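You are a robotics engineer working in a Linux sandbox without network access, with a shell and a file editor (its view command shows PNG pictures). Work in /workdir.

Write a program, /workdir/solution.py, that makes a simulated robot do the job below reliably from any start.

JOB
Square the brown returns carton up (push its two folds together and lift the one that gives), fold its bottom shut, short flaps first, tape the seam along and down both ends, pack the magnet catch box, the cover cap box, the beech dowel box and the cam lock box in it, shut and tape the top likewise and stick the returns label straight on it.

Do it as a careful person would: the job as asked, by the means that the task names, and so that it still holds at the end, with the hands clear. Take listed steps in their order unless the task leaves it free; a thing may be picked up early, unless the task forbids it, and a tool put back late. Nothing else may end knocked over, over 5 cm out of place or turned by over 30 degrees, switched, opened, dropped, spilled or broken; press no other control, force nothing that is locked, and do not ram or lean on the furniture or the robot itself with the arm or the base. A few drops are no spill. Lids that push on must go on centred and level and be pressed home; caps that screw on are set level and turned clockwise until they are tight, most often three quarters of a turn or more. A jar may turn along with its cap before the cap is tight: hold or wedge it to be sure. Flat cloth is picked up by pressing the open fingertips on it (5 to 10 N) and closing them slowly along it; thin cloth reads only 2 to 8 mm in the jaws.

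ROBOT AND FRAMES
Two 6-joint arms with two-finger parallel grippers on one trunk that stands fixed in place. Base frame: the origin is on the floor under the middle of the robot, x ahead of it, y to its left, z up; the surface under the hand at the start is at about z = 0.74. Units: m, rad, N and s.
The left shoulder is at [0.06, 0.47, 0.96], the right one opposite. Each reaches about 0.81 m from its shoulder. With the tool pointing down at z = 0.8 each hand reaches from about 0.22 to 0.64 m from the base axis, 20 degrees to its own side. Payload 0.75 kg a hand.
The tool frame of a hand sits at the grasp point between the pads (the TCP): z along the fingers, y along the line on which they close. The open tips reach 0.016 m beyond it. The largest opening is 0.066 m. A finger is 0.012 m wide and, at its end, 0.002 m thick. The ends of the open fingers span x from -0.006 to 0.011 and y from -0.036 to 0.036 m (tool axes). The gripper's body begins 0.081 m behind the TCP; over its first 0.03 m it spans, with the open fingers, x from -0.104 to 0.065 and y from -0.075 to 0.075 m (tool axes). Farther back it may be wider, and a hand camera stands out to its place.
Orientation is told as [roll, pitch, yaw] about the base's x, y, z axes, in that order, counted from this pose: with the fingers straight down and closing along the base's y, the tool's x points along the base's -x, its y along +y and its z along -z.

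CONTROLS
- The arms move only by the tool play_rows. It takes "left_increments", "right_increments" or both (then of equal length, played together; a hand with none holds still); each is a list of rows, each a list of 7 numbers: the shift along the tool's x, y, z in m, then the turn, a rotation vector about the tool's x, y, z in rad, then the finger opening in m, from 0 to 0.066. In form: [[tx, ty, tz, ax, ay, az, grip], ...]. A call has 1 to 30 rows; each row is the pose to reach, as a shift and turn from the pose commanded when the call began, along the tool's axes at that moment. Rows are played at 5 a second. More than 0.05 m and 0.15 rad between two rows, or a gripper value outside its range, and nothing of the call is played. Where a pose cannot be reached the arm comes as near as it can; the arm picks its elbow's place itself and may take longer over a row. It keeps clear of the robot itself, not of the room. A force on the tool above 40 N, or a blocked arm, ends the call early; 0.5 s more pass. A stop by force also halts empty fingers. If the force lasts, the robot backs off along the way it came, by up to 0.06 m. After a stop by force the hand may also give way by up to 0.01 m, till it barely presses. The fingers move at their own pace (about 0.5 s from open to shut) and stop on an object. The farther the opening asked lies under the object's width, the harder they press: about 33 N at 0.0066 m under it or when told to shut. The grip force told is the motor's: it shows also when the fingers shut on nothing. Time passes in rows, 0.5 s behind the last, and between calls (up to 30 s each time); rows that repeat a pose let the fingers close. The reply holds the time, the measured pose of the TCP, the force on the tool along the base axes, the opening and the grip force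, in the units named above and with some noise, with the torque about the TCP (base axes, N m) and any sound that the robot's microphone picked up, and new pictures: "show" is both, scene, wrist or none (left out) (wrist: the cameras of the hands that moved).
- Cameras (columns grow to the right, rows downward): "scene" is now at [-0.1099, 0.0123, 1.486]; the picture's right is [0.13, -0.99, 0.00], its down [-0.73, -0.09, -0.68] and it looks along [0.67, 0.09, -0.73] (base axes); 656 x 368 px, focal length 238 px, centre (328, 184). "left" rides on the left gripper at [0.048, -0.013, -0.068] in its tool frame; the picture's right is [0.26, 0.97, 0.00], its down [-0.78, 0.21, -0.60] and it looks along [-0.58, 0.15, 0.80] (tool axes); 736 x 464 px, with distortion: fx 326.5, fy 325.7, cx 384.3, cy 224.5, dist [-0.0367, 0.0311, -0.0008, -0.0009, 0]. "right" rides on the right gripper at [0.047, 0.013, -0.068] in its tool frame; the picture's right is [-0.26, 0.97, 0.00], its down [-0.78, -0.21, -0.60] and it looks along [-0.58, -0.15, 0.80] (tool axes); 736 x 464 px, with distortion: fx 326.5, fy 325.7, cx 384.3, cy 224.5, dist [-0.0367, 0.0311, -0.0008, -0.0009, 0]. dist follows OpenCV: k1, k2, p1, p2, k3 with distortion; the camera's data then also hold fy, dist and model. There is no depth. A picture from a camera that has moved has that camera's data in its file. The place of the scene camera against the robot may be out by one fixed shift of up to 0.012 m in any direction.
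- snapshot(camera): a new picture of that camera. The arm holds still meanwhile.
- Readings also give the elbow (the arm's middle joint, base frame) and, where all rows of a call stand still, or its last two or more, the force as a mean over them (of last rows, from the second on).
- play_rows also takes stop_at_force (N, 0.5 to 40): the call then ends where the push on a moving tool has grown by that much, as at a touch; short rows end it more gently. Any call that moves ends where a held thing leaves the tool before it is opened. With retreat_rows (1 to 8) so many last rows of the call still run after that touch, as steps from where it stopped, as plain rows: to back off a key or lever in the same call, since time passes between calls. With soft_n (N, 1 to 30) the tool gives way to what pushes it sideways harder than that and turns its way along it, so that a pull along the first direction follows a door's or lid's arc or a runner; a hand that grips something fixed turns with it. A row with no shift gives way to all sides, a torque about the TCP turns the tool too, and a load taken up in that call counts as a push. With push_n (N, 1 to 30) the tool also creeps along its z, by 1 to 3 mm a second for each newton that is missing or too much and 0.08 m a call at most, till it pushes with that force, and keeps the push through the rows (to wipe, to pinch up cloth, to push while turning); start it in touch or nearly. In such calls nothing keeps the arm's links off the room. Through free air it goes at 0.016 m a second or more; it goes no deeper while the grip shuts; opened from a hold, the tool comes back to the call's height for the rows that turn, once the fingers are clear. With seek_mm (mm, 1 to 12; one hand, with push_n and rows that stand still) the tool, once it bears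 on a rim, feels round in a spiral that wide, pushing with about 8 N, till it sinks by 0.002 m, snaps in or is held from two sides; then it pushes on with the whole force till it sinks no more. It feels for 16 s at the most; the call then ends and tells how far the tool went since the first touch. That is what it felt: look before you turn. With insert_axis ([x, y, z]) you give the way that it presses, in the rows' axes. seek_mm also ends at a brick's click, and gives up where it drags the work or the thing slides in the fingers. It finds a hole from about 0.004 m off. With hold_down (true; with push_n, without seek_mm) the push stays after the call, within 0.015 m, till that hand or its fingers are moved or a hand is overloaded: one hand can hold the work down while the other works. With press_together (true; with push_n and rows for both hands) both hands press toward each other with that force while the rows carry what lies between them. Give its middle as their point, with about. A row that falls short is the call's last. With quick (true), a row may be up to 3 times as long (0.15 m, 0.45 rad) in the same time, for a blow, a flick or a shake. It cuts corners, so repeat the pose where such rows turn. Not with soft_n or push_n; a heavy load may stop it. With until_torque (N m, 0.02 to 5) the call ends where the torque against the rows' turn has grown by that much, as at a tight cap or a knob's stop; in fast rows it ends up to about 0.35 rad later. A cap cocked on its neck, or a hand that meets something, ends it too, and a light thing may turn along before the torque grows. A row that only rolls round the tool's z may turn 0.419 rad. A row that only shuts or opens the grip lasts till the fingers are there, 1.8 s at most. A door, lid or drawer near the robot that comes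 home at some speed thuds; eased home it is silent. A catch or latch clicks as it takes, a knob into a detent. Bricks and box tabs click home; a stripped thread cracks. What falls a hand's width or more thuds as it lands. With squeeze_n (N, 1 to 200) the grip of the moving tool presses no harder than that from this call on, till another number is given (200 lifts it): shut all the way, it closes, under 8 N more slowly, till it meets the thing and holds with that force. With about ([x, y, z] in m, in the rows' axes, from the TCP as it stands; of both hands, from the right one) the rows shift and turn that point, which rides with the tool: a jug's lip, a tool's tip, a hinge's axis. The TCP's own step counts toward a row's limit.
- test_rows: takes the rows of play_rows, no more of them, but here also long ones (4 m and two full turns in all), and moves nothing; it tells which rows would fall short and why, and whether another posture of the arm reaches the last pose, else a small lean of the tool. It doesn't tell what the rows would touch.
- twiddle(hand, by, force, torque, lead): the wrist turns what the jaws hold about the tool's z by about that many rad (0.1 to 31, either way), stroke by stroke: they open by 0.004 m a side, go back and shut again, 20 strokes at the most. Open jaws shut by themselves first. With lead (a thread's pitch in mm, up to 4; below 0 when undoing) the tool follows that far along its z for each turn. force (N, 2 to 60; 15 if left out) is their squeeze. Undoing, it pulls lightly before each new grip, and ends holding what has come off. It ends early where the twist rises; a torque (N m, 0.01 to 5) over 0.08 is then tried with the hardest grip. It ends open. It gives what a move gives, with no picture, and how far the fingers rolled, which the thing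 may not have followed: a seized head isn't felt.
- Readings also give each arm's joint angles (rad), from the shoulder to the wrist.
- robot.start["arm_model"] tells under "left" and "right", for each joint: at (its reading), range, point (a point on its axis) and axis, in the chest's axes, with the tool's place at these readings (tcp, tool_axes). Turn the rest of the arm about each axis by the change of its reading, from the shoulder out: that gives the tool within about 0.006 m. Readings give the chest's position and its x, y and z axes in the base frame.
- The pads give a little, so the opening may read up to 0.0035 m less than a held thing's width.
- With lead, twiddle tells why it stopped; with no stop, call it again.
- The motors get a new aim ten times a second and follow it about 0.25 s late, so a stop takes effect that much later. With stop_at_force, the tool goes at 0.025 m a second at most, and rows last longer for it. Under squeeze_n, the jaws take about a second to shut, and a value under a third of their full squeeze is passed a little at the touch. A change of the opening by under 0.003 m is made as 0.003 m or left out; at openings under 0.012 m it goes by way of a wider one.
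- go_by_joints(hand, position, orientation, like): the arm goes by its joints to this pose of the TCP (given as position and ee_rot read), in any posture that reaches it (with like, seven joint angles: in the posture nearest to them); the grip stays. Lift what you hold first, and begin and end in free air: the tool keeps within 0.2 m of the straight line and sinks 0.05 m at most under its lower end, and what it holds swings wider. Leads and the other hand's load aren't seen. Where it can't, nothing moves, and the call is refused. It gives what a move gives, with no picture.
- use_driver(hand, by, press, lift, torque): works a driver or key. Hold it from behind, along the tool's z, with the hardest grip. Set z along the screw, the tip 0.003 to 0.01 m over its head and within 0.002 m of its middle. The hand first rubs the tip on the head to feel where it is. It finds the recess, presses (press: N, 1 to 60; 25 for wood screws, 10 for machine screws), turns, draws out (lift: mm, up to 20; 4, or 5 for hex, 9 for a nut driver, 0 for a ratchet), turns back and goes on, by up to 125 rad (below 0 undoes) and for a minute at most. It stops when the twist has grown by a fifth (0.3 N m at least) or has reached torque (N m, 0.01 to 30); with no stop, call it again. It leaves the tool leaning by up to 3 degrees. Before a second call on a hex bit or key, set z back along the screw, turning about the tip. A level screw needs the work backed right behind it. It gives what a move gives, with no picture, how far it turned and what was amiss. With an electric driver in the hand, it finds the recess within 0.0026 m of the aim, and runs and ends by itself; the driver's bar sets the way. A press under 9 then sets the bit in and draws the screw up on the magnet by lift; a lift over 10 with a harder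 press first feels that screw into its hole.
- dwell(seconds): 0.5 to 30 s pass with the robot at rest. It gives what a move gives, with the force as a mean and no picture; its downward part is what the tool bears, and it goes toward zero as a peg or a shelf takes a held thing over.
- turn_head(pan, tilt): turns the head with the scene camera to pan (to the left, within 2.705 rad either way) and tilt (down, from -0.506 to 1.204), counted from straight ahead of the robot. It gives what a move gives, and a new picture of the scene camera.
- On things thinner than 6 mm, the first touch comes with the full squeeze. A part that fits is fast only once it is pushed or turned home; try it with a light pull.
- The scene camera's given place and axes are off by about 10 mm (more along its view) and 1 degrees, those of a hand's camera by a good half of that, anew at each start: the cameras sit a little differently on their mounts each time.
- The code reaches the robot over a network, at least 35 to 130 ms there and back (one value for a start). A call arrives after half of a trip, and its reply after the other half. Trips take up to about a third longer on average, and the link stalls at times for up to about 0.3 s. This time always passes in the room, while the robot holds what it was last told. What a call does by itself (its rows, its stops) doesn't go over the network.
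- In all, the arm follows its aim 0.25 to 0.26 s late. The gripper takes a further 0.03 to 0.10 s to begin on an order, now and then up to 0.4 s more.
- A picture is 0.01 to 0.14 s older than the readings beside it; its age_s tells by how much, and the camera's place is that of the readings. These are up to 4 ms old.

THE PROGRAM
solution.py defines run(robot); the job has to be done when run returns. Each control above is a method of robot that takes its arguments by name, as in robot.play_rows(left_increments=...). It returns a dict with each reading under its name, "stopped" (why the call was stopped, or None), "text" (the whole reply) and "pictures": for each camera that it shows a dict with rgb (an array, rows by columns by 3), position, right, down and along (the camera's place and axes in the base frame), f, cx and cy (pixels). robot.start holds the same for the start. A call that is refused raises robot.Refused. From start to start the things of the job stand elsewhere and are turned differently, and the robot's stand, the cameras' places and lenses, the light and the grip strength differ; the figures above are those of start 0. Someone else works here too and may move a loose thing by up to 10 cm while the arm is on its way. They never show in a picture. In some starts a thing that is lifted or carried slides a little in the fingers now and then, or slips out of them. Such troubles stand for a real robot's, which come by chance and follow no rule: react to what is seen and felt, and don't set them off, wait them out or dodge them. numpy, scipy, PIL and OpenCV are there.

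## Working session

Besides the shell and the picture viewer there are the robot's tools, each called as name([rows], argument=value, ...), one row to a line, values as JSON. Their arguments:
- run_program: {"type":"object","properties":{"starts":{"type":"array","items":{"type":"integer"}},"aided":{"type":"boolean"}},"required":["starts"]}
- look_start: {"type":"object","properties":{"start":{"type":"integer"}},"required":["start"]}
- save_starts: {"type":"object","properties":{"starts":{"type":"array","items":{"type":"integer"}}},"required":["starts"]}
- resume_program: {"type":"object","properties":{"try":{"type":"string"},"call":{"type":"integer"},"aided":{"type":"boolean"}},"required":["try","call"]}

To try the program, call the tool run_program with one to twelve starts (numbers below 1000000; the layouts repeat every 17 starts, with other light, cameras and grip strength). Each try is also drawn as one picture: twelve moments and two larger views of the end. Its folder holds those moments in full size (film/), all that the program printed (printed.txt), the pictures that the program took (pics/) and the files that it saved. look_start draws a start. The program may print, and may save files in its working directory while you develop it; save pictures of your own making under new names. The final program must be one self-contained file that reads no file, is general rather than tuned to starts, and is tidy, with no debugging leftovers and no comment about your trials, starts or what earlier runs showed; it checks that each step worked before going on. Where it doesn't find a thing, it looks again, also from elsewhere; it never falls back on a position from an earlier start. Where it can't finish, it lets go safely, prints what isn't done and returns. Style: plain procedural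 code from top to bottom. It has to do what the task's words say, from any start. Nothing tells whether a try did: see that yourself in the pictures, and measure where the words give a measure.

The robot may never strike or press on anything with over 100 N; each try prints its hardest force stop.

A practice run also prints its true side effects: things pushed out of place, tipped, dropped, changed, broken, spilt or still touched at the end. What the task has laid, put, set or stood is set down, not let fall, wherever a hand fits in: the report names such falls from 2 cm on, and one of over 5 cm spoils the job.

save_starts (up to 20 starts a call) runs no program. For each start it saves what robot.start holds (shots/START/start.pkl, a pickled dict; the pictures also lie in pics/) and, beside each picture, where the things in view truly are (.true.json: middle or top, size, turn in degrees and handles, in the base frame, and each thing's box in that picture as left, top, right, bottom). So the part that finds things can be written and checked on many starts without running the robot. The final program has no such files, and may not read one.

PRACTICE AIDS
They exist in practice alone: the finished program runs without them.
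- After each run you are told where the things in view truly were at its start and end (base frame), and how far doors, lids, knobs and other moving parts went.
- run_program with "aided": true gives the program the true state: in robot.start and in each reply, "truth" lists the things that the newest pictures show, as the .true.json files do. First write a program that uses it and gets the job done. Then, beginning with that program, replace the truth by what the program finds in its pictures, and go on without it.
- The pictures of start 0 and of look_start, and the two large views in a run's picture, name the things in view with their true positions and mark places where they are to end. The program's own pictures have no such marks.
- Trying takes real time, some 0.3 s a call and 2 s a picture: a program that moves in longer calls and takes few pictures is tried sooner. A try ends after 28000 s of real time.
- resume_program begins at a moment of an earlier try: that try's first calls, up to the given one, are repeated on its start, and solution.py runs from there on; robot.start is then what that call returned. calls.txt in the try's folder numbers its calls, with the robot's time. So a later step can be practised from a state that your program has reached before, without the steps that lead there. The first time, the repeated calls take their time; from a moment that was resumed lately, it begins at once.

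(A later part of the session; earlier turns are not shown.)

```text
truly, at the end (base frame, m): brown returns carton middle [0.435, 0.027, 0.792], turned -45.0 degrees; returns label middle [0.362, -0.047, 0.845], turned 44.0 degrees; red tape gun middle [0.439, -0.466, 0.769], turned 1.0 degrees; returns board middle [0.384, 0.295, 0.744], turned 158.0 degrees; label feeder middle [0.54, -0.335, 0.777], turned -90.0 degrees; brown returns carton back top flap middle [0.358, -0.059, 0.843], turned to 90.3 degrees (shut 90.0, open 0.0); brown returns carton back wall middle [0.331, -0.085, 0.792], turned to 92.2 degrees (shut 90.0, open 0.0); brown returns carton right top flap middle [0.431, -0.079, 0.837], turned to 92.5 degrees (shut 90.0, open 0.0)
truly, parts that move: brown returns carton left bottom flap turns from 90 (shut) to 0 (open) degrees: 0 at the start, 0 to 154.9 on the way, 89.7 at the end; brown returns carton front bottom flap turns from 90 (shut) to 0 (open) degrees: 0 at the start, -2.8 to 90.4 on the way, 90.2 at the end; brown returns carton left wall turns from 90 (shut) to 0 (open) degrees: 2 at the start, 2 to 135 on the way, 87.8 at the end; brown returns carton back bottom flap turns from 90 (shut) to 0 (open) degrees: 0 at the start, -2.4 to 90.4 on the way, 90 at the end; brown returns carton back wall turns from 90 (shut) to 0 (open) degrees: 178 at the start, 45 to 178 on the way, 92.2 at the end; brown returns carton left top flap turns from 90 (shut) to 0 (open) degrees: 0 at the start, -1.1 to 154.5 on the way, 92 at the end; brown returns carton front top flap turns from 90 (shut) to 0 (open) degrees: 0 at the start, -68.6 to 90.4 on the way, 90.3 at the end; brown returns carton back top flap turns from 90 (shut) to 0 (open)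 degrees: 0 at the start, -70 to 90.4 on the way, 90.3 at the end

start 141: the program ran to its end; ended at 619 s after 330 calls; force stops 0; side effects: none; picture: runs/090_start141/film.png
truly, at the start (base frame, m): brown returns carton middle [0.364, -0.015, 0.742], turned -63.0 degrees; magnet catch box middle [0.408, 0.401, 0.767], turned 179.0 degrees; brown returns carton inside top [0.325, -0.035, 0.818], turned -63.0 degrees; cover cap box middle [0.304, 0.403, 0.767], turned 179.0 degrees; beech dowel box middle [0.406, 0.305, 0.767], turned 179.0 degrees; cam lock box middle [0.302, 0.307, 0.767], turned 179.0 degrees; returns label middle [0.501, -0.325, 0.815], turned -75.0 degrees; returns board middle [0.355, 0.354, 0.744], turned 179.0 degrees; brown returns carton left bottom flap middle [0.275, -0.027, 0.748], turned to 0.0 degrees (shut 90.0, open 0.0); brown returns carton left wall middle [0.351, 0.012, 0.748], turned to 2.0 degrees (shut 90.0, open 0.0); brown returns carton front bottom flap middle [0.285, -0.056, 0.742], turned to 0.0 degrees (shut 90.0, open 0.0); brown returns carton left top flap middle [0.426, 0.051, 0.748], turned to 0.0 degrees (shut 90.0, open 0.0); brown returns carton front top flap middle [0.443, 0.025, 0.742], turned to 0.0 degrees (shut 90.0, open 0.0); brown returns carton back bottom flap middle [0.354, -0.189, 0.751], turned to 0.0 degrees (shut 90.0, open 0.0); brown returns carton back wall middle [0.433, -0.148, 0.751], turned to 178.0 degrees (shut 90.0, open 0.0); pink polishing cloth middle [0.678, 0.457, 0.756], its own corners [[0.552, 0.421, 0.742], [0.648, 0.474, 0.741], [0.77, 0.567, 0.741], [0.734, 0.392, 0.741]], 24% lying open
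truly, at the end (base frame, m): brown returns carton middle [0.361, -0.044, 0.742], turned -76.0 degrees; magnet catch box middle [0.408, 0.401, 0.767], turned 179.0 degrees; brown returns carton inside top [0.318, -0.055, 0.818], turned -76.0 degrees; cover cap box middle [0.304, 0.403, 0.767], turned 179.0 degrees; beech dowel box middle [0.406, 0.305, 0.767], turned 179.0 degrees; cam lock box middle [0.302, 0.307, 0.767], turned 179.0 degrees; returns label middle [0.502, -0.326, 0.815], turned -74.0 degrees; returns board middle [0.355, 0.354, 0.744], turned 179.0 degrees; brown returns carton right bottom flap middle [0.304, -0.167, 0.819], turned to 0.0 degrees (shut 90.0, open 0.0); red tape gun middle [0.467, -0.493, 0.769], turned -3.0 degrees; brown returns carton right wall middle [0.386, -0.147, 0.819], turned to 90.4 degrees (shut 90.0, open 0.0); brown returns carton back bottom flap middle [0.275, -0.064, 0.895], turned to 0.5 degrees (shut 90.0, open 0.0); label feeder middle [0.527, -0.319, 0.777], turned -74.0 degrees; brown returns carton back wall middle [0.361, -0.043, 0.895], turned to 89.6 degrees (shut 90.0, open 0.0); brown returns carton right top flap middle [0.469, -0.128, 0.819], turned to -0.1 degrees (shut 90.0, open 0.0); brown returns carton left wall middle [0.336, 0.06, 0.819], turned to 90.4 degrees (shut 90.0, open 0.0)
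truly, parts that move: brown returns carton left bottom flap turns from 90 (shut) to 0 (open) degrees: 0 at the start, 0 to 0 on the way, -0 at the end; brown returns carton left wall turns from 90 (shut) to 0 (open) degrees: 2 at the start, 2 to 135 on the way, 90.4 at the end; brown returns carton front bottom flap turns from 90 (shut) to 0 (open) degrees: 0 at the start, 0 to 1.1 on the way, 1.1 at the end; brown returns carton left top flap turns from 90 (shut) to 0 (open) degrees: 0 at the start, 0 to 0 on the way, 0 at the end; brown returns carton front top flap turns from 90 (shut) to 0 (open) degrees: 0 at the start, 0 to 1.3 on the way, 1.2 at the end; brown returns carton back bottom flap turns from 90 (shut) to 0 (open) degrees: 0 at the start, 0 to 0.5 on the way, 0.5 at the end; brown returns carton back wall turns from 90 (shut) to 0 (open) degrees: 178 at the start, 45 to 178 on the way, 89.6 at the end; brown returns carton back top flap turns from 90 (shut) to 0 (open) degrees: 0 at the start, -0.3 to 0.1 on the way, 0.1 at the end
FAILED <run_path>.Trouble: the carton cannot be pushed nearer to its place

start 143: the program ran to its end; ended at 1589 s after 813 calls; force stops 0; side effects: none; picture: runs/090_start143/film.png
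truly, at the start (base frame, m): brown returns carton middle [0.41, 0.055, 0.742], turned -90.0 degrees; magnet catch box middle [0.454, 0.338, 0.767], turned -83.0 degrees; brown returns carton inside top [0.365, 0.055, 0.818], turned -90.0 degrees; cover cap box middle [0.466, 0.235, 0.767], turned -83.0 degrees; beech dowel box middle [0.55, 0.349, 0.767], turned -83.0 degrees; cam lock box middle [0.562, 0.246, 0.767], turned -83.0 degrees; returns label middle [0.514, -0.285, 0.815], turned -90.0 degrees; returns board middle [0.508, 0.292, 0.744], turned -83.0 degrees; brown returns carton back bottom flap middle [0.321, -0.095, 0.751], turned to 0.0 degrees (shut 90.0, open 0.0); brown returns carton back wall middle [0.41, -0.095, 0.751], turned to 178.0 degrees (shut 90.0, open 0.0); brown returns carton front bottom flap middle [0.321, 0.055, 0.742], turned to 0.0 degrees (shut 90.0, open 0.0); brown returns carton left bottom flap middle [0.325, 0.085, 0.748], turned to 0.0 degrees (shut 90.0, open 0.0); pink polishing cloth middle [0.678, 0.508, 0.756], its own corners [[0.552, 0.471, 0.742], [0.648, 0.525, 0.741], [0.77, 0.617, 0.741], [0.734, 0.442, 0.741]], 24% lying open; brown returns carton left wall middle [0.41, 0.085, 0.748], turned to 2.0 degrees (shut 90.0, open 0.0); brown returns carton back top flap middle [0.499, -0.095, 0.751], turned to 0.0 degrees (shut 90.0, open 0.0); brown returns carton left top flap middle [0.495, 0.085, 0.748], turned to 0.0 degrees (shut 90.0, open 0.0)
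truly, at the end (base frame, m): brown returns carton middle [0.43, 0.05, 0.792], turned -39.0 degrees; returns label middle [0.36, -0.029, 0.845], turned 52.0 degrees; red tape gun middle [0.441, -0.417, 0.769], turned 0.0 degrees; returns board middle [0.508, 0.292, 0.744], turned -83.0 degrees; label feeder middle [0.54, -0.285, 0.777], turned -90.0 degrees
truly, parts that move: brown returns carton back bottom flap turns from 90 (shut) to 0 (open) degrees: 0 at the start, -4.1 to 90.4 on the way, 90 at the end; brown returns carton back wall turns from 90 (shut) to 0 (open) degrees: 178 at the start, 45 to 178 on the way, 92 at the end; brown returns carton front bottom flap turns from 90 (shut) to 0 (open) degrees: 0 at the start, -3.9 to 90.4 on the way, 90.2 at the end; brown returns carton left bottom flap turns from 90 (shut) to 0 (open) degrees: 0 at the start, 0 to 154.9 on the way, 89.7 at the end; brown returns carton left wall turns from 90 (shut) to 0 (open) degrees: 2 at the start, 2 to 135 on the way, 88 at the end; brown returns carton back top flap turns from 90 (shut) to 0 (open) degrees: 0 at the start, -70.7 to 90.4 on the way, 90.4 at the end; brown returns carton left top flap turns from 90 (shut) to 0 (open) degrees: 0 at the start, -0.5 to 153.8 on the way, 91.5 at the end; brown returns carton front top flap turns from 90 (shut) to 0 (open) degrees: 0 at the start, -65.1 to 90.4 on the way, 90.3 at the end

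start 146: the program ran to its end; ended at 1628 s after 836 calls; force stops 0; side effects: none; picture: runs/090_start146/film.png
truly, at the start (base frame, m): brown returns carton middle [0.464, 0.054, 0.742], turned -77.0 degrees; magnet catch box middle [0.338, 0.294, 0.767], turned -13.0 degrees; brown returns carton inside top [0.42, 0.045, 0.818], turned -77.0 degrees; cover cap box middle [0.44, 0.27, 0.767], turned -13.0 degrees; beech dowel box middle [0.36, 0.388, 0.767], turned -13.0 degrees; cam lock box middle [0.462, 0.364, 0.767], turned -13.0 degrees; returns label middle [0.476, -0.316, 0.815], turned -104.0 degrees; brown returns carton back bottom flap middle [0.41, -0.111, 0.751], turned to 0.0 degrees (shut 90.0, open 0.0); brown returns carton front bottom flap middle [0.377, 0.035, 0.742], turned to 0.0 degrees (shut 90.0, open 0.0); brown returns carton left bottom flap middle [0.374, 0.065, 0.748], turned to 0.0 degrees (shut 90.0, open 0.0); brown returns carton back wall middle [0.497, -0.092, 0.751], turned to 178.0 degrees (shut 90.0, open 0.0); brown returns carton left wall middle [0.457, 0.084, 0.748], turned to 2.0 degrees (shut 90.0, open 0.0); returns board middle [0.4, 0.329, 0.744], turned -13.0 degrees; brown returns carton back top flap middle [0.583, -0.073, 0.751], turned to 0.0 degrees (shut 90.0, open 0.0); brown returns carton front top flap middle [0.551, 0.074, 0.742], turned to 0.0 degrees (shut 90.0, open 0.0); brown returns carton left top flap middle [0.54, 0.102, 0.748], turned to 0.0 degrees (shut 90.0, open 0.0)
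truly, at the end (base frame, m): brown returns carton middle [0.436, 0.026, 0.792], turned -46.0 degrees; returns label middle [0.359, -0.046, 0.845], turned 44.0 degrees; returns board middle [0.405, 0.335, 0.744], turned -13.0 degrees; red tape gun middle [0.455, -0.501, 0.769], turned 16.0 degrees; label feeder middle [0.501, -0.322, 0.777], turned -104.0 degrees; brown returns carton back top flap middle [0.357, -0.058, 0.843], turned to 90.4 degrees (shut 90.0, open 0.0); brown returns carton back wall middle [0.329, -0.085, 0.792], turned to 92.1 degrees (shut 90.0, open 0.0); brown returns carton right top flap middle [0.43, -0.08, 0.837], turned to 93.0 degrees (shut 90.0, open 0.0)
truly, parts that move: brown returns carton back bottom flap turns from 90 (shut) to 0 (open) degrees: 0 at the start, -4.2 to 90.5 on the way, 90 at the end; brown returns carton front bottom flap turns from 90 (shut) to 0 (open) degrees: 0 at the start, -4.2 to 90.4 on the way, 90.2 at the end; brown returns carton left bottom flap turns from 90 (shut) to 0 (open) degrees: 0 at the start, 0 to 154.3 on the way, 89.7 at the end; brown returns carton back wall turns from 90 (shut) to 0 (open) degrees: 178 at the start, 45 to 178 on the way, 92.1 at the end; brown returns carton left wall turns from 90 (shut) to 0 (open) degrees: 2 at the start, 2 to 135 on the way, 87.9 at the end; brown returns carton back top flap turns from 90 (shut) to 0 (open) degrees: 0 at the start, -70.9 to 90.4 on the way, 90.4 at the end; brown returns carton front top flap turns from 90 (shut) to 0 (open) degrees: 0 at the start, -65.8 to 90.5 on the way, 90.4 at the end; brown returns carton left top flap turns from 90 (shut) to 0 (open) degrees: 0 at the start, -0.8 to 154.8 on the way, 92.3 at the end

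start 147: the program ran to its end; ended at 426 s after 195 calls; force stops 0; side effects: none; picture: runs/090_start147/film.png
truly, at the start (base frame, m): brown returns carton middle [0.397, -0.028, 0.742], turned -92.0 degrees; magnet catch box middle [0.382, 0.161, 0.767], turned 71.0 degrees; brown returns carton inside top [0.352, -0.026, 0.818], turned -92.0 degrees; cover cap box middle [0.417, 0.259, 0.767], turned 71.0 degrees; beech dowel box middle [0.292, 0.193, 0.767], turned 71.0 degrees; cam lock box middle [0.326, 0.291, 0.767], turned 71.0 degrees; returns label middle [0.497, -0.375, 0.815], turned -77.0 degrees; returns board middle [0.354, 0.226, 0.744], turned 71.0 degrees; brown returns carton back bottom flap middle [0.301, -0.174, 0.751], turned to 0.0 degrees (shut 90.0, open 0.0); brown returns carton back wall middle [0.39, -0.178, 0.751], turned to 178.0 degrees (shut 90.0, open 0.0); brown returns carton front bottom flap middle [0.308, -0.024, 0.742], turned to 0.0 degrees (shut 90.0, open 0.0); brown returns carton left bottom flap middle [0.313, 0.006, 0.748], turned to 0.0 degrees (shut 90.0, open 0.0); brown returns carton left wall middle [0.398, 0.002, 0.748], turned to 2.0 degrees (shut 90.0, open 0.0); brown returns carton back top flap middle [0.479, -0.181, 0.751], turned to 0.0 degrees (shut 90.0, open 0.0); brown returns carton front top flap middle [0.485, -0.032, 0.742], turned to 0.0 degrees (shut 90.0, open 0.0); brown returns carton left top flap middle [0.483, -0.001, 0.748], turned to 0.0 degrees (shut 90.0, open 0.0)
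truly, at the end (base frame, m): brown returns carton middle [0.386, -0.118, 0.742], turned -92.0 degrees; magnet catch box middle [0.383, 0.162, 0.767], turned 71.0 degrees; cover cap box middle [0.417, 0.259, 0.767], turned 71.0 degrees; beech dowel box middle [0.292, 0.193, 0.767], turned 71.0 degrees; cam lock box middle [0.326, 0.291, 0.767], turned 71.0 degrees; returns label middle [0.497, -0.375, 0.815], turned -77.0 degrees; brown returns carton right bottom flap middle [0.296, -0.223, 0.818], turned to -0.0 degrees (shut 90.0, open 0.0); brown returns carton right wall middle [0.381, -0.226, 0.819], turned to 88.7 degrees (shut 90.0, open 0.0); brown returns carton back bottom flap middle [0.297, -0.117, 0.895], turned to 0.0 degrees (shut 90.0, open 0.0); brown returns carton back wall middle [0.386, -0.121, 0.895], turned to 91.3 degrees (shut 90.0, open 0.0); red tape gun middle [0.422, -0.552, 0.769], turned -2.0 degrees; brown returns carton right top flap middle [0.466, -0.23, 0.818], turned to -0.0 degrees (shut 90.0, open 0.0); returns board middle [0.354, 0.226, 0.744], turned 71.0 degrees; label feeder middle [0.523, -0.369, 0.777], turned -77.0 degrees; brown returns carton back top flap middle [0.475, -0.125, 0.895], turned to 0.1 degrees (shut 90.0, open 0.0)
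truly, parts that move: brown returns carton back bottom flap turns from 90 (shut) to 0 (open) degrees: 0 at the start, 0 to 0 on the way, 0 at the end; brown returns carton back wall turns from 90 (shut) to 0 (open) degrees: 178 at the start, 45 to 178 on the way, 91.3 at the end; brown returns carton front bottom flap turns from 90 (shut) to 0 (open) degrees: 0 at the start, 0 to 0.8 on the way, 0.8 at the end; brown returns carton left bottom flap turns from 90 (shut) to 0 (open) degrees: 0 at the start, 0 to 0.4 on the way, 0.4 at the end; brown returns carton left wall turns from 90 (shut) to 0 (open) degrees: 2 at the start, 2 to 135 on the way, 88.7 at the end; brown returns carton back top flap turns from 90 (shut) to 0 (open) degrees: 0 at the start, 0 to 0.1 on the way, 0.1 at the end; brown returns carton front top flap turns from 90 (shut) to 0 (open) degrees: 0 at the start, 0 to 0 on the way, 0 at the end; brown returns carton left top flap turns from 90 (shut) to 0 (open) degrees: 0 at the start, 0 to 0 on the way, 0 at the end
FAILED <run_path>.Trouble: the carton cannot be pushed nearer to its place

start 149: the program ran to its end; ended at 1615 s after 886 calls; force stops 0; side effects: none; picture: runs/090_start149/film.png
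truly, at the start (base frame, m): brown returns carton middle [0.429, -0.068, 0.742], turned -83.0 degrees; magnet catch box middle [0.475, 0.247, 0.767], turned -180.0 degrees; brown returns carton inside top [0.385, -0.073, 0.818], turned -83.0 degrees; cover cap box middle [0.371, 0.246, 0.767], turned -180.0 degrees; beech dowel box middle [0.475, 0.151, 0.767], turned -180.0 degrees; cam lock box middle [0.371, 0.15, 0.767], turned -180.0 degrees; returns label middle [0.573, -0.428, 0.815], turned -80.0 degrees; brown returns carton back bottom flap middle [0.358, -0.227, 0.751], turned to 0.0 degrees (shut 90.0, open 0.0); returns board middle [0.423, 0.198, 0.744], turned -180.0 degrees; brown returns carton front bottom flap middle [0.341, -0.078, 0.742], turned to 0.0 degrees (shut 90.0, open 0.0); brown returns carton left bottom flap middle [0.341, -0.048, 0.748], turned to 0.0 degrees (shut 90.0, open 0.0); brown returns carton back wall middle [0.447, -0.217, 0.751], turned to 178.0 degrees (shut 90.0, open 0.0); brown returns carton left wall middle [0.426, -0.038, 0.748], turned to 2.0 degrees (shut 90.0, open 0.0); brown returns carton back top flap middle [0.535, -0.206, 0.751], turned to 0.0 degrees (shut 90.0, open 0.0); brown returns carton left top flap middle [0.51, -0.028, 0.748], turned to 0.0 degrees (shut 90.0, open 0.0); brown returns carton front top flap middle [0.518, -0.057, 0.742], turned to 0.0 degrees (shut 90.0, open 0.0)
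truly, at the end (base frame, m): brown returns carton middle [0.428, 0.007, 0.792], turned -44.0 degrees; returns label middle [0.353, -0.067, 0.845], turned 45.0 degrees; red tape gun middle [0.426, -0.578, 0.769], turned 3.0 degrees; brown returns carton back top flap middle [0.351, -0.079, 0.843], turned to 90.4 degrees (shut 90.0, open 0.0); returns board middle [0.424, 0.208, 0.744], turned 180.0 degrees; brown returns carton back wall middle [0.324, -0.106, 0.792], turned to 91.6 degrees (shut 90.0, open 0.0); brown returns carton right top flap middle [0.425, -0.098, 0.837], turned to 92.9 degrees (shut 90.0, open 0.0)
truly, parts that move: brown returns carton back bottom flap turns from 90 (shut) to 0 (open) degrees: 0 at the start, -2.3 to 90.5 on the way, 90 at the end; brown returns carton front bottom flap turns from 90 (shut) to 0 (open) degrees: 0 at the start, -2.7 to 90.4 on the way, 90.2 at the end; brown returns carton left bottom flap turns from 90 (shut) to 0 (open) degrees: 0 at the start, 0 to 154.6 on the way, 89.7 at the end; brown returns carton back wall turns from 90 (shut) to 0 (open) degrees: 178 at the start, 45 to 178 on the way, 91.6 at the end; brown returns carton left wall turns from 90 (shut) to 0 (open) degrees: 2 at the start, 2 to 135 on the way, 88.4 at the end; brown returns carton back top flap turns from 90 (shut) to 0 (open) degrees: 0 at the start, -73.9 to 90.5 on the way, 90.4 at the end; brown returns carton left top flap turns from 90 (shut) to 0 (open) degrees: 0 at the start, 0 to 154.3 on the way, 93.5 at the end; brown returns carton front top flap turns from 90 (shut) to 0 (open) degrees: 0 at the start, -72.5 to 90.6 on the way, 90.5 at the end
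```

```bash
cd /workdir && cp -r src src_bak_090; dev/sm 090 150
```

```text
## 090_start121: tape_shut2 call 729 t=1338 real 1876
 tape_shut: TROUBLE stopped in row 1 (right hand): the force on the tool passed its limit at 42 N
 tape_shut: TROUBLE stopped in row 1 (right hand): the force on the tool passed its limit at 41 N
 turn_on_side: TROUBLE the carton is not to be seen as it should stand
 tape_shut2: TROUBLE the right arm cannot reach [ 0.549 -0.521 0.838]
 tape_shut2: TROUBLE the right arm cannot reach [ 0.548 -0.521 0.838]
 tape_shut2: TROUBLE the right arm cannot reach [ 0.549 -0.521 0.838]
 tape_shut2: TROUBLE the right arm cannot reach [ 0.548 -0.521 0.838]
 tape_shut2:FAILED <run_path>.Trouble: the right arm cannot reach [ 0.548 -0.521 0.838] ['line 1801, in bring_gun', 'line 1770, in lift_gun', 'line 10
## 090_start123: end call 949 t=1776 real 2714
 square_up: TROUBLE the arms find no way to get at the carton's folds
## 090_start127: make_room call 71 t=132 real 183
 make_room: TROUBLE there is no room to pack the carton
 make_room: TROUBLE there is no room to pack the carton
 make_room: TROUBLE there is no room to pack the carton
 make_room: TROUBLE there is no room to pack the carton
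 make_room:FAILED <run_path>.Trouble: there is no room to pack the carton ['line 2901, in dev_run', 'line 2789, in persist', 'line 2635, in make_room'
## 090_start128: end call 795 t=1443 real 2237
## 090_start135: end call 792 t=1446 real 2236
## 090_start136: end call 804 t=1565 real 2412
## 090_start139: end call 789 t=1462 real 2295
## 090_start141: turn_upside_down call 292 t=413 real 573
 square_up: TROUBLE the arms find no way to get at the carton's folds
 turn_upside_down: TROUBLE the carton cannot be pushed nearer to its place
 turn_upside_down: TROUBLE the carton cannot be pushed nearer to its place
 turn_upside_down: TROUBLE the carton cannot be pushed nearer to its place
 turn_upside_down: TROUBLE the carton cannot be pushed nearer to its place
 turn_upside_down:FAILED <run_path>.Trouble: the carton cannot be pushed nearer to its place ['line 2789, in persist', 'line 2687, in turn_upside_down
## 090_start143: end call 813 t=1589 real 2518
## 090_start146: end call 836 t=1628 real 2638
## 090_start147: turn_upside_down call 164 t=263 real 399
 turn_upside_down: TROUBLE the carton cannot be pushed nearer to its place
 turn_upside_down: TROUBLE the carton cannot be pushed nearer to its place
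 turn_upside_down: TROUBLE the carton cannot be pushed nearer to its place
 turn_upside_down: TROUBLE the carton cannot be pushed nearer to its place
 turn_upside_down:FAILED <run_path>.Trouble: the carton cannot be pushed nearer to its place ['line 2789, in persist', 'line 2687, in turn_upside_down
## 090_start149: end call 886 t=1615 real 2505
 pack_boxes: TROUBLE a box does not go down into the carton
 tidy_gun2: TROUBLE stopped in row 24 (right hand): the held thing left the tool; the commanded pose is now the measured one
```

```bash
cd /workdir && sed -n 135,440p src/e_fold.py
```

```text
        swing(arm, plan[0], posture)
    return plans


# ---------------------------------------------------------------- squaring up

FLAT_POINTS = outline(rectangle((-0.127, -0.255), (0.127, 0.105), 0.005), 0.012)[0]
FOLD_GRIPS = (OPEN, 0.045)

# By how much the right fold is lifted, step by step, and how hard the folds are pushed together.
BREAKING = [(0, 10), (0.008, 14), (0.012, 16), (0.015, 18), (0.015, 18), (0.01, 20), (0.01, 22), (0, 24), (0, 26), (0, 28)]

# The opening angle, the tilt, the two hands' leans, the part of the way to the goal, and the squeeze.
SQUARING = [(22, 0, 25, 22, 0, 16), (35, 0.5, 25, 22, 0.05, 11), (60, 1, 30, 22, 0.55, 6), (85, 1, 42, 22, 1, 4),
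            (105, 15, 50, 34, 1, 3), (137, 42, 60, 58, 1, 3.5), (105, 12, 50, 32, 1, 1.5), (90, 0, 44, 24, 1, 0)]


def see_flat(near=None):
    """The flat carton's pose as the scene camera sees it, near a pose or anywhere; None where it does not lie flat."""
    view = look()
    flat = spot_flat_carton(view) if near is None else near
    sight = None if flat is None else sight_flat_carton(view, flat, 8)
    if sight:
        def moved(x):
            return flat @ nudge((x[0], x[1], 0, 0, 0, x[2]))

        def misfit(x):
            return sight[1] @ twist_of(inverse(moved(x) @ sight[0]) @ view.camera)

        x = solve(misfit, vec(0.1, 0.1, 0.5), 15.0, rounds=2)[0]
        log("    flat", fmt(moved(x)[:2, 3], 1, 3), "%.1f" % yaw_of(moved(x)), "misfit %.1f" % np.linalg.norm(misfit(x)), "ERR", fmt((moved(x) - true_flat())[:2, 3], 1000) if true_carton()[0] is not None else "")  #D
        return moved(x) if np.linalg.norm(misfit(x)) < 15 else None


def check_flat_stayed(flat):
    seen = see_flat(flat)
    if seen is None or np.abs(put(seen, FLAT_POINTS) - put(flat, FLAT_POINTS)).max() > 0.006:
        raise Lost("the carton has been moved")


def front_corner(point, heading, lean):
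    """The leaning fingers' pose with the leading corners of their tips at a point."""
    return fingers(point, heading, lean) @ shift(x=0.003)


def astride(point, lean):
    """The right hand's pose with its outer fingertip at a point, and the inner one over the carton."""
    return fingers(point, 90, lean, 90) @ shift(y=FOLD_GRIPS[1] / 2)


def at_fold(arm, flat, gap, height):
    """The arm's fingertips beside the flat carton's fold on its side, at a height over the table."""
    if arm is LEFT:
        return flat @ front_corner((0, LENGTH / 2 + gap, 0.006 + height), -90, 23)
    return flat @ astride((0, -LENGTH / 2 - WIDTH - gap, 0.0025 + height), 22)


def fold_grips(flat, angle, tilt, left_lean, right_lean):
    """Both hands' poses at the folds, with the carton opened to an angle and tilted up on its lower right edge."""
    edge = vec(0, -LENGTH / 2, CARD)
    left = edge + LENGTH * spin(X, tilt)[:3, 1] + 0.0035 * Z
    right = edge - WIDTH * spin(X, tilt - angle)[:3, 1] + 0.0015 * Z
    return flat @ front_corner(left, -90, left_lean), flat @ astride(right, right_lean)


def plan_at_folds(ways):
    """The merit of a way for each hand, for the fingers as well as for the arms."""
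    room = min(distance(np.concatenate([put(T, finger_points(grip)) for T in way]), things("carton"))
               for way, grip in zip(ways, FOLD_GRIPS))
    return together([best_plan(arm, [way], obstacles("carton")) for arm, way in zip(ARMS, ways)], room / 0.015)


def plan_breaking(flat):
    return plan_at_folds([[at_fold(arm, flat, *stop) for stop in ((0.012, 0.08), (0.009, 0.03), (0.006, 0.003))] for arm in ARMS])


def plan_opening(flat, goal):
    return plan_at_folds(list(zip(*(fold_grips(blend(flat, goal, key[4]), *key[:4]) for key in SQUARING))))


def dragging_way(start, goal, stance):
    way = [blend(start, goal, part) @ stance for part in (0, 0.33, 0.67, 1)]
    return [raised(way[0], 0.05), *way, raised(way[-1], 0.06)]


def drag(arms, plans, force):
    """Sets the fingertips flat on a thing, and draws it over the table. Unless the pull is allowed for, they dig in."""
    glide(*((arm, [raised(plan[1], 0.005)]) for arm, plan in zip(arms, plans)), speed=0.05)
    settle(*arms)
    feel(*((arm, -0.0015 * Z) for arm in arms))
    ways = [[raised(T, (arm.goal - plan[1])[2, 3]) for T in plan[1:]] for arm, plan in zip(arms, plans)]
    glide(*((arm, [way[0]] * 2, -force * Z) for arm, way in zip(arms, ways)))
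    pulls, aheads = [force] * len(arms), [unit((way[-2] - way[0])[:3, 3] + 1e-6 * X) for way in ways]
    for part in np.linspace(0, 1, 9)[1:]:
        glide(*((arm, [blend(way[0], way[-2], part)], pull * ahead - force * Z)
                for arm, way, pull, ahead in zip(arms, ways, pulls, aheads)), speed=0.04)
        pulls = [np.clip(pull - 600 * (miss(arm) @ ahead), 0, 2.5 * force) for arm, pull, ahead in zip(arms, pulls, aheads)]
    glide(*((arm, [way[-2], way[-2]], 0 * Z) for arm, way in zip(arms, ways)))
    glide(*((arm, way[-1:]) for arm, way in zip(arms, ways)))
    park(*arms)


def plan_dragging(flat, goal):
    spots = {"left": [(-0.01, 0.06, 0.01), (-0.07, 0.06, 0.01), (-0.09, 0.08, 0.01)],
             "right": [(-0.01, -0.18, 0.015), (-0.06, -0.21, 0.015), (0.03, -0.12, 0.015)]}
    return together([best_plan(arm, [dragging_way(flat, goal, fingers(spot, -heading * arm.side, 4))
                                     for spot in spots[arm.name] for heading in (60, 90, 30)], obstacles("carton"), 0.4)
                     for arm in ARMS])


def drag_flat(flat, goal):
    plans = take_places(plan_dragging(flat, goal), (0.04, 0.04), "draw the flat carton clear")
    check_flat_stayed(flat)
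    drag(ARMS, plans, 6)


def between_tips(poses):
    """From the right hand's outer fingertip to the left hand's fingertips."""
    return put(poses[0], TIP * Z) - put(poses[1], (0, -FOLD_GRIPS[1] / 2, TIP))


def break_open(flat):
    """Pushes the flat carton's two folds together and lifts the right one, until it gives. Gives the carton's pose.

    The left fingertips stand on the table. The right one pushes level with the crease: any lower, the card locks.
    """
    plans, inward = take_places(plan_breaking(flat), FOLD_GRIPS, "get at the carton's folds"), flat[:3, 1]
    check_flat_stayed(flat)
    both(plans, slice(1, None), speed=0.06)
    settle(LEFT, RIGHT)
    feel((LEFT, -0.0015 * Z), (RIGHT, -0.0015 * Z))
    log("   TOUCH", fmt([(arm.goal - at_fold(arm, flat, 0, 0))[2, 3] for arm in ARMS], 1000))  #D
    glide((LEFT, [LEFT.goal] * 2, -5 * Z), (RIGHT, [raised(RIGHT.goal, 0.0015)] * 2))
    feel((RIGHT, 0.003 * inward))
    log("   LOW %.1f" % (1000 * np.linalg.norm(between_tips((LEFT.pose, RIGHT.pose)))), fmt(miss(LEFT), 1000), fmt(miss(RIGHT), 1000))  #D
    move(RIGHT, pose(-0.005 * inward) @ RIGHT.goal, pose(0.0065 * Z - 0.005 * inward) @ RIGHT.goal)
    settle(RIGHT, within=0.0007)
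    log("   UP", fmt(miss(RIGHT), 1000))  #D
    feel((RIGHT, 0.002 * inward))
    span, low = np.linalg.norm(between_tips((LEFT.pose, RIGHT.pose))), RIGHT.goal
    log("   SPAN %.1f" % (1000 * span), fmt(miss(LEFT), 1000), fmt(miss(RIGHT), 1000)); peek("c", RIGHT)  #D
    for lift, squeeze in BREAKING:
        along = unit(between_tips((LEFT.pose, RIGHT.pose)))
        give_way(RIGHT, along)
        lifted = pose(lift * unit(Z - along * along[2])) @ RIGHT.goal
        glide((LEFT, [LEFT.goal] * 3, -6 * Z - squeeze * along),
              (RIGHT, [blend(RIGHT.goal, lifted, part) for part in (0.33, 0.67, 1)], squeeze * along))
        across = between_tips((LEFT.pose, RIGHT.pose))
        shrunk, height = span - np.linalg.norm(across), -across[2]
        log("   B", squeeze, "h %.0f" % (1000 * height), "shrunk %.1f" % (1000 * shrunk), fmt(miss(LEFT), 1000), fmt(miss(RIGHT), 1000), "F", fmt(LEFT.force, 1, 0), fmt(RIGHT.force, 1, 0), "w%.1f" % (1000 * RIGHT.width)); peek("b")  #D
        if shrunk > 0.015 and height < 0.03:
            raise Trouble("the fingers slip off the carton's folds")
        if shrunk > 0.009 and height > 0.04:
            return flat @ shift(y=(LEFT.pose - at_fold(LEFT, flat, 0, 0))[:3, 3] @ inward)
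    glide((LEFT, [LEFT.goal], -5 * Z - 8 * inward), (RIGHT, [low], 8 * inward), speed=0.04)
    raise Trouble("the carton does not open")


def open_past_square(flat, goal, keys):
    """Takes the folds through the keys, well past square, so that the carton springs back square."""
    for before, after in zip(keys, keys[1:]):
        grips = [fold_grips(blend(flat, goal, key[4]), *key[:4]) for key in np.linspace(before, after, 5)[1:]]
        both(list(zip(*grips)), slice(None), after[5], unit(between_tips(grips[-1])), 0.06)
        log("   A", after[0], fmt(miss(LEFT), 1000), fmt(miss(RIGHT), 1000), "F", fmt(LEFT.force, 1, 0), fmt(RIGHT.force, 1, 0), "w%.1f" % (1000 * RIGHT.width)); peek("phi%d" % after[0])  #D
        if after[0] > 130:
            take(JOB.robot.dwell(seconds=5))
    away = [shift(*(0.02 * arm.side * goal[:3, 1] + 0.01 * Z)) @ arm.goal for arm in ARMS]
    both([[T] for T in away], slice(None), speed=0.05)
    glide((LEFT, [shift(y=0.03, z=0.15) @ away[0]]), (RIGHT, [raised(away[1], 0.06)]), speed=0.2)
    JOB.skew = -1.5
    note_carton(goal @ spin(Z, 90), LYING)


# ---------------------------------------------------------------- moving the carton

def clasp(arm, spot, bearing, twirl):
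    """The open fingertips flat on the short wall at the arm's end, the hand tilted a little toward a bearing."""
    return (pose(arm.side * END * X + spot) @ spin(X, bearing) @ spin(Z, 90 + 90 * arm.side) @ shift(-0.0007)
            @ fingers((0, 0, 0), 0, 83, twirl))


def cage(arm, diagonal, roll, lean, twirl):
    """The open fingers astride an upright corner at the arm's end."""
    upright = spin(X, -roll) @ spin(Z, 90 - 90 * arm.side)
    corner = upright @ shift(END, diagonal * (WIDTH / 2 + CARD), 0.025) @ spin(Z, 45 * diagonal)
    return corner @ fingers((0.006 * math.cos(math.radians(lean)) - OPEN / 2, 0, 0), 180, lean, twirl)


def plan_carrying(way, grips, outward, leeway_out):
    """Plans for both hands to come in along the outward line, take the carton through a list of poses, and leave."""
    found = []
    for arm in ARMS:
        out, options = pose(arm.side * leeway_out * outward), []
        for grip in grips(arm):
            options.append([way[0] @ out @ grip, *(carton @ grip for carton in way), way[-1] @ out @ grip,
                            raised(way[-1] @ out @ grip, 0.01)])
        found.append(best_plan(arm, options, obstacles("carton")))
    room = room_for(put(inverse(carton_at(np.eye(4), UPRIGHT)), carton_points(UPRIGHT)), way[2:])
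    return together(found, room)


def plan_turn(start, first_roll, goal, last_roll):
    """A turn about the carton's length by a quarter or not at all, held between the hands by its short walls."""
    way = [carton_at(blend(start, goal, part), first_roll + (last_roll - first_roll) * part, 0.015)
           for part in np.linspace(0, 1, 9)]
    way = [carton_at(start, first_roll), *way, carton_at(goal, last_roll, 0.003)]
    up = sum(spin(X, -roll)[:3, 2] for roll in {first_roll, last_roll})
    spot = up * (0, 0.033, 0.036 if up[2] > 0 else 0.005)
    return plan_carrying(way, lambda arm: [clasp(arm, spot, offset - (first_roll + last_roll) / 2, twirl)
                                           for offset in (45, -45, 30, -30) for twirl in (0, 180)], X, 0.022)


def plan_slide(start, goal, roll):
    """A slide on the table, with the hands astride opposite corners. Flaps that stand up need them to lean well.

    On its side the carton has no upright corners, and is carried instead.
    """
    if roll % 180:
        return plan_turn(start, roll, goal, roll)
    way = [carton_at(blend(start, goal, part), roll) for part in np.linspace(0, 1, 7)]
    leans = (55, 47, 40, 62) + (32, 25) * int(JOB.flaps[int(roll == UPSIDE_DOWN)].min() > 80)
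    return max((plan_carrying(way, lambda arm: [cage(arm, diagonal, roll, lean, 0) for lean in leans],
                              spin(X, -roll)[:3, :3] @ unit((1, diagonal, 0)), 0.025) for diagonal in (-1, 1)),
               key=lambda each: each[0])


def carry(planned, squeeze, what):
    plans = take_places(planned, (OPEN, OPEN), what)
    check_carton_stayed()
    first, last = (unit(plans[0][k][:3, 3] - plans[0][k + step][:3, 3]) for k, step in ((0, 1), (-2, -1)))
    both(plans, slice(1, 2), speed=0.04)
    both([[plan[1]] * 3 for plan in plans], slice(None), squeeze, first)
    both(plans, slice(2, -3), squeeze, last)
    both(plans, slice(-3, -2), squeeze, last, 0.03)
    both([[plan[-3]] * 3 for plan in plans], slice(None))
    both(plans, slice(-2, None), speed=0.06)


def turn_carton(stand, roll):
    before = JOB.roll
    carry(plan_turn(JOB.stand, before, stand, roll), 8, "turn the carton")
    note_carton(stand, roll)
    park(LEFT, RIGHT)
    see_carton(others=[(before, JOB.skew)])
    if JOB.roll == before:
        raise Trouble("the carton has not turned over")


def slide_carton(stand):
    """A firm hold on the corners of the open tube would push it out of square."""
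    carry(plan_slide(JOB.stand, stand, JOB.roll), {UPRIGHT: 4, UPSIDE_DOWN: 2}.get(JOB.roll, 8), "slide the carton")
    note_carton(stand, JOB.roll)
    park(LEFT, RIGHT)
    see_carton()


def plan_shove(faces, length, leans, *besides):
    """The merit, plan, posture and arm for open fingertips to push one of some faces, frames with x along the push."""
    stops = ((-0.026, 0.07), (-0.018, 0), (length - 0.005, 0), (length - 0.016, 0.004), (length - 0.026, 0.07))
    plans = [[face @ fingers((x, 0, z), 0, lean, roll) for x, z in stops] for face in faces for lean in leans for roll in (0, 180)]
    hand = np.r_[finger_points(OPEN), HAND_POINTS]
    plans = [plan for plan in plans if distance(np.r_[put(plan[0], hand), put(plan[1], hand)], things()) > 0.002]
    return max(((*best_plan(arm, plans, obstacles(*besides), 0.5), arm) for arm in ARMS), key=lambda each: each[0])


def shove(planned, check_stayed, what):
    """Pushes a thing over the table with one hand. Close to the table, the fingertips first feel for it."""
    score, plan, posture, arm = planned
    log("   shove", arm.name, what, round(score, 2))  #D
    if score <= 0:
        raise Trouble(f"the arms find no way to push the {what}")
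    arm.grip = OPEN
    swing(arm, plan[0], posture)
    check_stayed()
    move(arm, plan[1], speed=0.05)
    settle(arm)
    if put(plan[1], TIP * Z)[2] < TABLE + 0.01:
        feel((arm, -0.0015 * Z))
        move(arm, *[raised(arm.goal, 0.0025)] * 2)
    move(arm, *(raised(T, (arm.goal - plan[1])[2, 3]) for T in plan[2:]), speed=0.04)
    park(arm)


def shove_carton(goal):
    """Pushes the carton by a wall toward a place, where there is no room to take it between the hands."""
    options = []
    for turn in range(0, 360, 180 if JOB.roll % 180 else 90):
        wall = JOB.stand @ spin(Z, turn) @ shift(-(WIDTH / 2 + CARD if turn % 180 else END))
        length = min(wall[:3, 0] @ (goal - JOB.stand)[:3, 3], 0.06)
        moved = pose(length * wall[:3, 0]) @ JOB.stand
        if length > 0.008 and room_for(carton_points(JOB.roll), [moved]) > 0:
            heights = (0.09, 0.11) if JOB.roll == UPSIDE_DOWN else (0.035, 0.06, 0.085)
            options.append((plan_shove([raised(wall, z) for z in heights], length, (45, 55, 35), "carton"), length, moved))
    if not options:
        raise Trouble("the carton cannot be pushed nearer to its place")
    planned, _, moved = max(options, key=lambda each: min(each[0][0], 0.3) * each[1])
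    shove(planned, check_carton_stayed, "carton")
    note_carton(moved, JOB.roll)
    see_carton()
```

```bash
cd /workdir && f() { grep -v "^    [0-9]* [lr] p\|sight\|^ *box \|ink\|lines" | sed 's/K\[.*phi=[0-9.]*//; s/  */ /g' | cut -c1-140; }; for s in 141 147; do echo "## $s"; awk '/^== make_room/{p=1} p' runs/090_start$s/log.txt | f | grep -v "^ B \|^ A \|v0.*_b \|_phi" | head -48; done; echo "## 127"; awk '/^== look_round/{p=1} p' runs/090_start127/log.txt | f | head -30
```

```text
## 141
== make_room call 75 t=155 real 207
 PLACE pack the carton 0.37 (0.365 -0.010 133)
== square_up call 75 t=155 real 208
 v032s_square_up t=155 
flat score 0.68
 flat [0.366 -0.011] 27.3 misfit 0.5 ERR [-14.7 33.7]
 PLACE get at the carton's folds 0.50 (0.351 -0.071 13)
 places draw the flat carton clear 0.74
 v033s_square_up t=163 
 flat [0.366 -0.012] 27.3 misfit 1.5 ERR [1.8 3.5]
 v034s_square_up t=187 
flat score 0.67
 flat [0.358 -0.037] 23.1 misfit 0.9 ERR [1.5 3.5]
 PLACE get at the carton's folds 0.50 (0.358 -0.037 9)
 places draw the flat carton clear 0.81
 v035s_square_up t=195 
 flat [0.358 -0.037] 23.0 misfit 1.8 ERR [1.3 3.3]
 v036s_square_up t=217 
flat score 0.66
 flat [0.361 -0.034] 16.2 misfit 1.0 ERR [1.7 3.5]
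 PLACE get at the carton's folds 0.50 (0.361 -0.034 9)
 places draw the flat carton clear 1.0
 v037s_square_up t=224 
 flat [0.360 -0.034] 16.3 misfit 2.1 ERR [1.0 3.6]
 v038s_square_up t=248 
flat score 0.66
 flat [0.361 -0.033] 14.5 misfit 1.1 ERR [1.3 3.4]
 PLACE open the carton 0.50 (0.378 -0.012 101)
 places get at the carton's folds -0.29
 TROUBLE the arms find no way to get at the carton's folds
 v039s_square_up t=259 
flat score 0.66
 flat [0.361 -0.033] 14.5 misfit 1.1 ERR [1.2 3.4]
 PLACE get at the carton's folds 0.50 (0.361 -0.033 7)
 places draw the flat carton clear 1.0
 v040s_square_up t=266 
 flat [0.361 -0.033] 14.5 misfit 1.4 ERR [1.1 3.3]
 v041s_square_up t=289 
flat score 0.67
 flat [0.362 -0.030] 13.2 misfit 1.4 ERR [1.1 3.6]
 PLACE get at the carton's folds 0.49 (0.347 -0.050 13)
 places draw the flat carton clear 1.0
 v042s_square_up t=296 
 flat [0.362 -0.030] 13.3 misfit 1.2 ERR [0.9 3.6]
 v043s_square_up t=318 
flat score 0.65
 flat [0.344 -0.041] 17.3 misfit 1.8 ERR [0.7 3.4]
 PLACE get at the carton's folds 0.50 (0.344 -0.041 10)
## 147
== make_room call 73 t=147 real 186
 v031s_make_room t=147 
 board 0.92 [0.350 0.232] 72 [0.354, 0.226, 0.744] 71.0
 board fit 0.76 [0.344 0.227 0.756] 71
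 PLACE pack the carton 0.03 (0.365 -0.010 133)
== square_up call 74 t=147 real 209
 v032s_square_up t=147 
flat score 0.76
 flat [0.391 -0.024] -1.9 misfit 0.9 ERR [-6.3 4.0]
 PLACE get at the carton's folds 0.45 (0.421 -0.064 -9)
 places draw the flat carton clear 0.95
 v033s_square_up t=162 
 flat [0.391 -0.024] -2.0 misfit 1.2 ERR [-5.9 3.8]
 v034s_square_up t=186 
flat score 0.74
 flat [0.405 -0.043] -5.7 misfit 0.8 ERR [-5.8 3.9]
 v035s_square_up t=186 
 board 0.92 [0.350 0.232] 72 [0.354, 0.226, 0.744] 71.0
 board fit 0.76 [0.344 0.227 0.756] 71
 PLACE open the carton 0.03 (0.376 -0.115 88)
 places get at the carton's folds 0.25
 v036s_square_up t=201 
 flat [0.404 -0.042] -5.7 misfit 1.1 ERR [-6.0 4.1]
 TOUCH [1.1 0.5]
 LOW 360.6 [1.0 1.4 0.0] [3.1 -0.3 -0.3]
 UP [-0.4 -0.3 -0.3]
 SPAN 361.3 [-0.5 3.5 -0.4] [0.3 -0.0 -0.4]
 v037r_c t=224 
 v051s_square_up t=263 
 carton r90 (0.384 -0.117 87.7) skew -1.7 flaps [0 -0 0 0] share 0.71 ERR [-1.4 2.4] 0.2 skew -1.3
 carton r90 (0.384 -0.117 87.7) skew -1.7 flaps [0 -0 0 0] share 0.72 ERR [-1.4 2.4] 0.2 skew -1.3
 carton r90 (0.385 -0.117 87.7) skew -1.8 flaps [0 -0 0 0] share 0.72 ERR [-1.3 2.5] 0.2 skew -1.3
 carton r90 (0.486 -0.088 88.0) skew -67.5 flaps [0 0 0 -0] share 0.37 ERR [100.3 31.7] 0.5 skew -1.3
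== turn_upside_down call 164 t=263 real 399
 ready turn the carton 0.12
 PLACE turn the carton 0.46 (0.355 -0.120 93)
 TROUBLE the carton cannot be pushed nearer to its place
 v052s_turn_upside_down t=304 
 carton r90 (0.384 -0.117 87.7) skew -1.8 flaps [0 -0 3 9] share 0.79 ERR [-1.4 2.4] 0.2 skew -1.3
 ready turn the carton 0.13
 PLACE turn the carton 0.46 (0.355 -0.120 93)
 TROUBLE the carton cannot be pushed nearer to its place
 v053s_turn_upside_down t=345 
 carton r90 (0.384 -0.117 87.7) skew -1.8 flaps [0 -0 3 12] share 0.78 ERR [-1.5 2.4] 0.2 skew -1.3
 ready turn the carton 0.13
 PLACE turn the carton 0.46 (0.355 -0.120 93)
 TROUBLE the carton cannot be pushed nearer to its place
 v054s_turn_upside_down t=386 
## 127
== look_round call 54 t=102 real 129
 v023s_look_round t=102 
 board 0.89 [0.386 0.168] 45 [0.369, 0.17, 0.744] -44.0
 board fit 0.77 [0.382 0.171 0.753] 46
 v024l_look_round t=106 
 board fit 0.84 [0.372 0.173 0.754] 136
 v025l_look_round t=107 
 board fit 0.84 [0.371 0.173 0.754] 136
 v026l_look_round t=110 
 board fit 0.82 [0.372 0.175 0.753] 136
 v027s_look_round t=115 
 label spot [0.96, 0.84, 0.8]
 v028r_look_round t=122 
 label spot [0.95, 0.68, 0.62]
 label [-0.6 -0.9 4.8 1.6 -0.2 -11.6] 0.97
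 v029s_look_round t=122 
 gun spot [0.98, 0.62]
 v030r_look_round t=128 
 gun spot [1.0, 0.4]
 gun [-1.1 -3.3 0.0 -4.3 -6.4 10.6] 0.90
== make_room call 71 t=132 real 183
 v031s_make_room t=132 
 board 0.89 [0.390 0.168] 45 [0.369, 0.17, 0.744] -44.0
 board fit 0.77 [0.382 0.171 0.753] 46
 PLACE pack the carton -inf aside [49 50] 0.01
 PLACE pack the carton -inf 
 TROUBLE there is no room to pack the carton
 v032s_make_room t=152 
 board 0.89 [0.386 0.168] 45 [0.369, 0.17, 0.744] -44.0
 board fit 0.77 [0.382 0.171 0.753] 46
```

```bash
cd /workdir && awk '/v033s_square_up/{p=1} /v034s_square_up/{p=0} p' runs/090_start141/log.txt | sed 's/K\[.*phi=[0-9.]*//; s/ r\[[^]]*\]//; s/ w[0-9.]* q.*//; s/  */ /g' | cut -c1-100 | tail -32; echo; awk '/^== turn_upside/{p=1} p' runs/090_start141/log.txt | grep -v "^    [0-9]* [lr] p" | sed 's/K\[.*phi=[0-9.]*//' | head -8; grep "PLACE\|  flat \[" runs/090_start141/log.txt | sed -n 16,24p;  grep -h "PLACE get\|  flat \[" runs/090_start{121,123}/log.txt | sed 's/misfit.*//'
```

```text
 81 l p[0.329 0.037 0.754] e[-0.5 -0.6 0.9] f[0 -2 3]
 81 r p[0.439 -0.176 0.759] e[-0.6 0.5 0.6] f[2 1 2]
 82 l p[0.329 0.037 0.752] e[-0.6 -0.4 0.4] f[1 -2 4]
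 82 r p[0.440 -0.175 0.759] e[-0.3 0.7 2.1] f[1 0 3]
 83 l p[0.329 0.037 0.752] e[-0.6 -0.5 1.7] f[1 -1 4]
 83 r p[0.439 -0.176 0.756] e[-1.2 0.1 0.8] f[-0 -2 5]
 84 l p[0.329 0.036 0.752] e[-0.4 -0.8 3.2] f[0 1 9]
 84 r p[0.439 -0.176 0.756] e[-1.2 0.1 2.3] f[0 -2 9]
 85 l p[0.329 0.037 0.752] e[-1.0 0.1 -0.0] f[7 -12 2]
 85 r p[0.439 -0.176 0.756] e[-0.9 0.4 0.0] f[6 4 0]
 86 l p[0.330 0.029 0.752] e[0.2 -1.4 0.2] f[-5 15 14]
 86 r p[0.431 -0.188 0.757] e[-2.0 -2.6 0.6] f[10 7 8]
 87 l p[0.329 0.023 0.751] e[-0.4 -1.0 -0.8] f[-5 14 14]
 87 r p[0.424 -0.196 0.756] e[-1.4 -2.0 0.1] f[9 8 5]
 88 l p[0.329 0.017 0.752] e[0.1 -0.8 0.2] f[-5 14 14]
 88 r p[0.418 -0.205 0.756] e[-0.3 -1.6 0.1] f[9 6 4]
 89 l p[0.330 0.015 0.752] e[1.2 3.9 -0.6] f[-8 21 19]
 89 r p[0.411 -0.212 0.757] e[-0.7 0.9 0.3] f[8 8 4]
 90 l p[0.329 0.006 0.752] e[1.1 1.9 -0.4] f[-7 22 17]
 90 r p[0.403 -0.220 0.756] e[-1.4 1.3 0.2] f[8 7 4]
 91 l p[0.328 -0.004 0.753] e[0.3 -1.9 0.7] f[-4 14 11]
 91 r p[0.396 -0.229 0.756] e[-1.2 1.7 -0.1] f[8 7 3]
 92 l p[0.328 -0.005 0.752] e[0.6 3.2 -0.3] f[-8 24 18]
 92 r p[0.388 -0.239 0.756] e[-1.7 1.0 -0.4] f[8 7 3]
 93 l p[0.327 -0.018 0.752] e[-1.0 -2.4 0.0] f[-5 17 13]
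 93 r p[0.382 -0.247 0.756] e[-0.8 1.8 0.1] f[9 7 3]
 94 l p[0.326 -0.017 0.753] e[-1.9 -2.0 0.7] f[-5 9 1]
 94 r p[0.383 -0.249 0.756] e[-0.3 0.2 0.2] f[6 5 -4]
 95 l p[0.326 -0.016 0.812] e[-2.0 -0.9 -0.5] f[-1 2 -4]
 95 r p[0.383 -0.250 0.815] e[0.4 -0.6 -0.9] f[-0 -0 -4]
 96 l p[0.269 0.419 1.059] e[-0.6 -1.0 -0.6] f[6 -2 3]
 98 r p[0.269 -0.421 1.059] e[-0.4 -1.1 -1.0] f[5 3 3]

== turn_upside_down call 292 t=413 real 573
   ready turn the carton -0.16
   PLACE turn the carton 0.50 (0.370 -0.040 93)
   shove right carton 0.6
  v062s_turn_upside_down t=447  
    carton r90 (0.374 -0.076 103.1) skew -0.3 flaps [0 -2 1 -1] share 0.87 ERR [4.3 3.3] -0.2 skew 0.3
  v063s_turn_upside_down t=459  
    carton r90 (0.365 -0.040 103.4) skew -0.2 flaps [0 -2 1 -1] share 0.86 ERR [4.0 3.9] -0.2 skew 0.4
    flat [0.362 -0.030] 13.2 misfit 1.4 ERR [1.1 3.6]
   PLACE get at the carton's folds 0.49 (0.347 -0.050 13)
    flat [0.362 -0.030] 13.3 misfit 1.2 ERR [0.9 3.6]
    flat [0.344 -0.041] 17.3 misfit 1.8 ERR [0.7 3.4]
   PLACE get at the carton's folds 0.50 (0.344 -0.041 10)
    flat [0.343 -0.041] 17.4 misfit 1.9 ERR [0.3 3.6]
    flat [0.342 -0.040] 14.4 misfit 1.7 ERR [0.3 3.5]
   PLACE open the carton 0.50 (0.372 -0.014 101)
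    flat [0.342 -0.040] 14.4 misfit 1.2 ERR [0.4 3.5]
    flat [0.433 -0.003] 2.3 
   PLACE get at the carton's folds 0.32 (0.433 -0.023 2)
    flat [0.432 -0.003] 2.4 
    flat [0.432 -0.006] 2.5 
    flat [0.432 -0.006] 2.5 
    flat [0.452 -0.044] -0.1 
   PLACE get at the carton's folds 0.50 (0.452 -0.084 -7)
    flat [0.452 -0.044] -0.0 
    flat [0.450 -0.047] -0.4 
   PLACE get at the carton's folds 0.49 (0.450 -0.087 -7)
    flat [0.450 -0.047] -0.3 
    flat [0.448 -0.047] 0.1 
   PLACE get at the carton's folds 0.50 (0.448 -0.087 -7)
    flat [0.448 -0.047] 0.2 
    flat [0.447 -0.048] 0.4 
    flat [0.447 -0.048] 0.4 
   PLACE get at the carton's folds 0.50 (0.447 -0.048 -7)
    flat [0.447 -0.048] 0.5 
    flat [0.450 -0.045] -2.4 
    flat [0.450 -0.044] -2.4 
```

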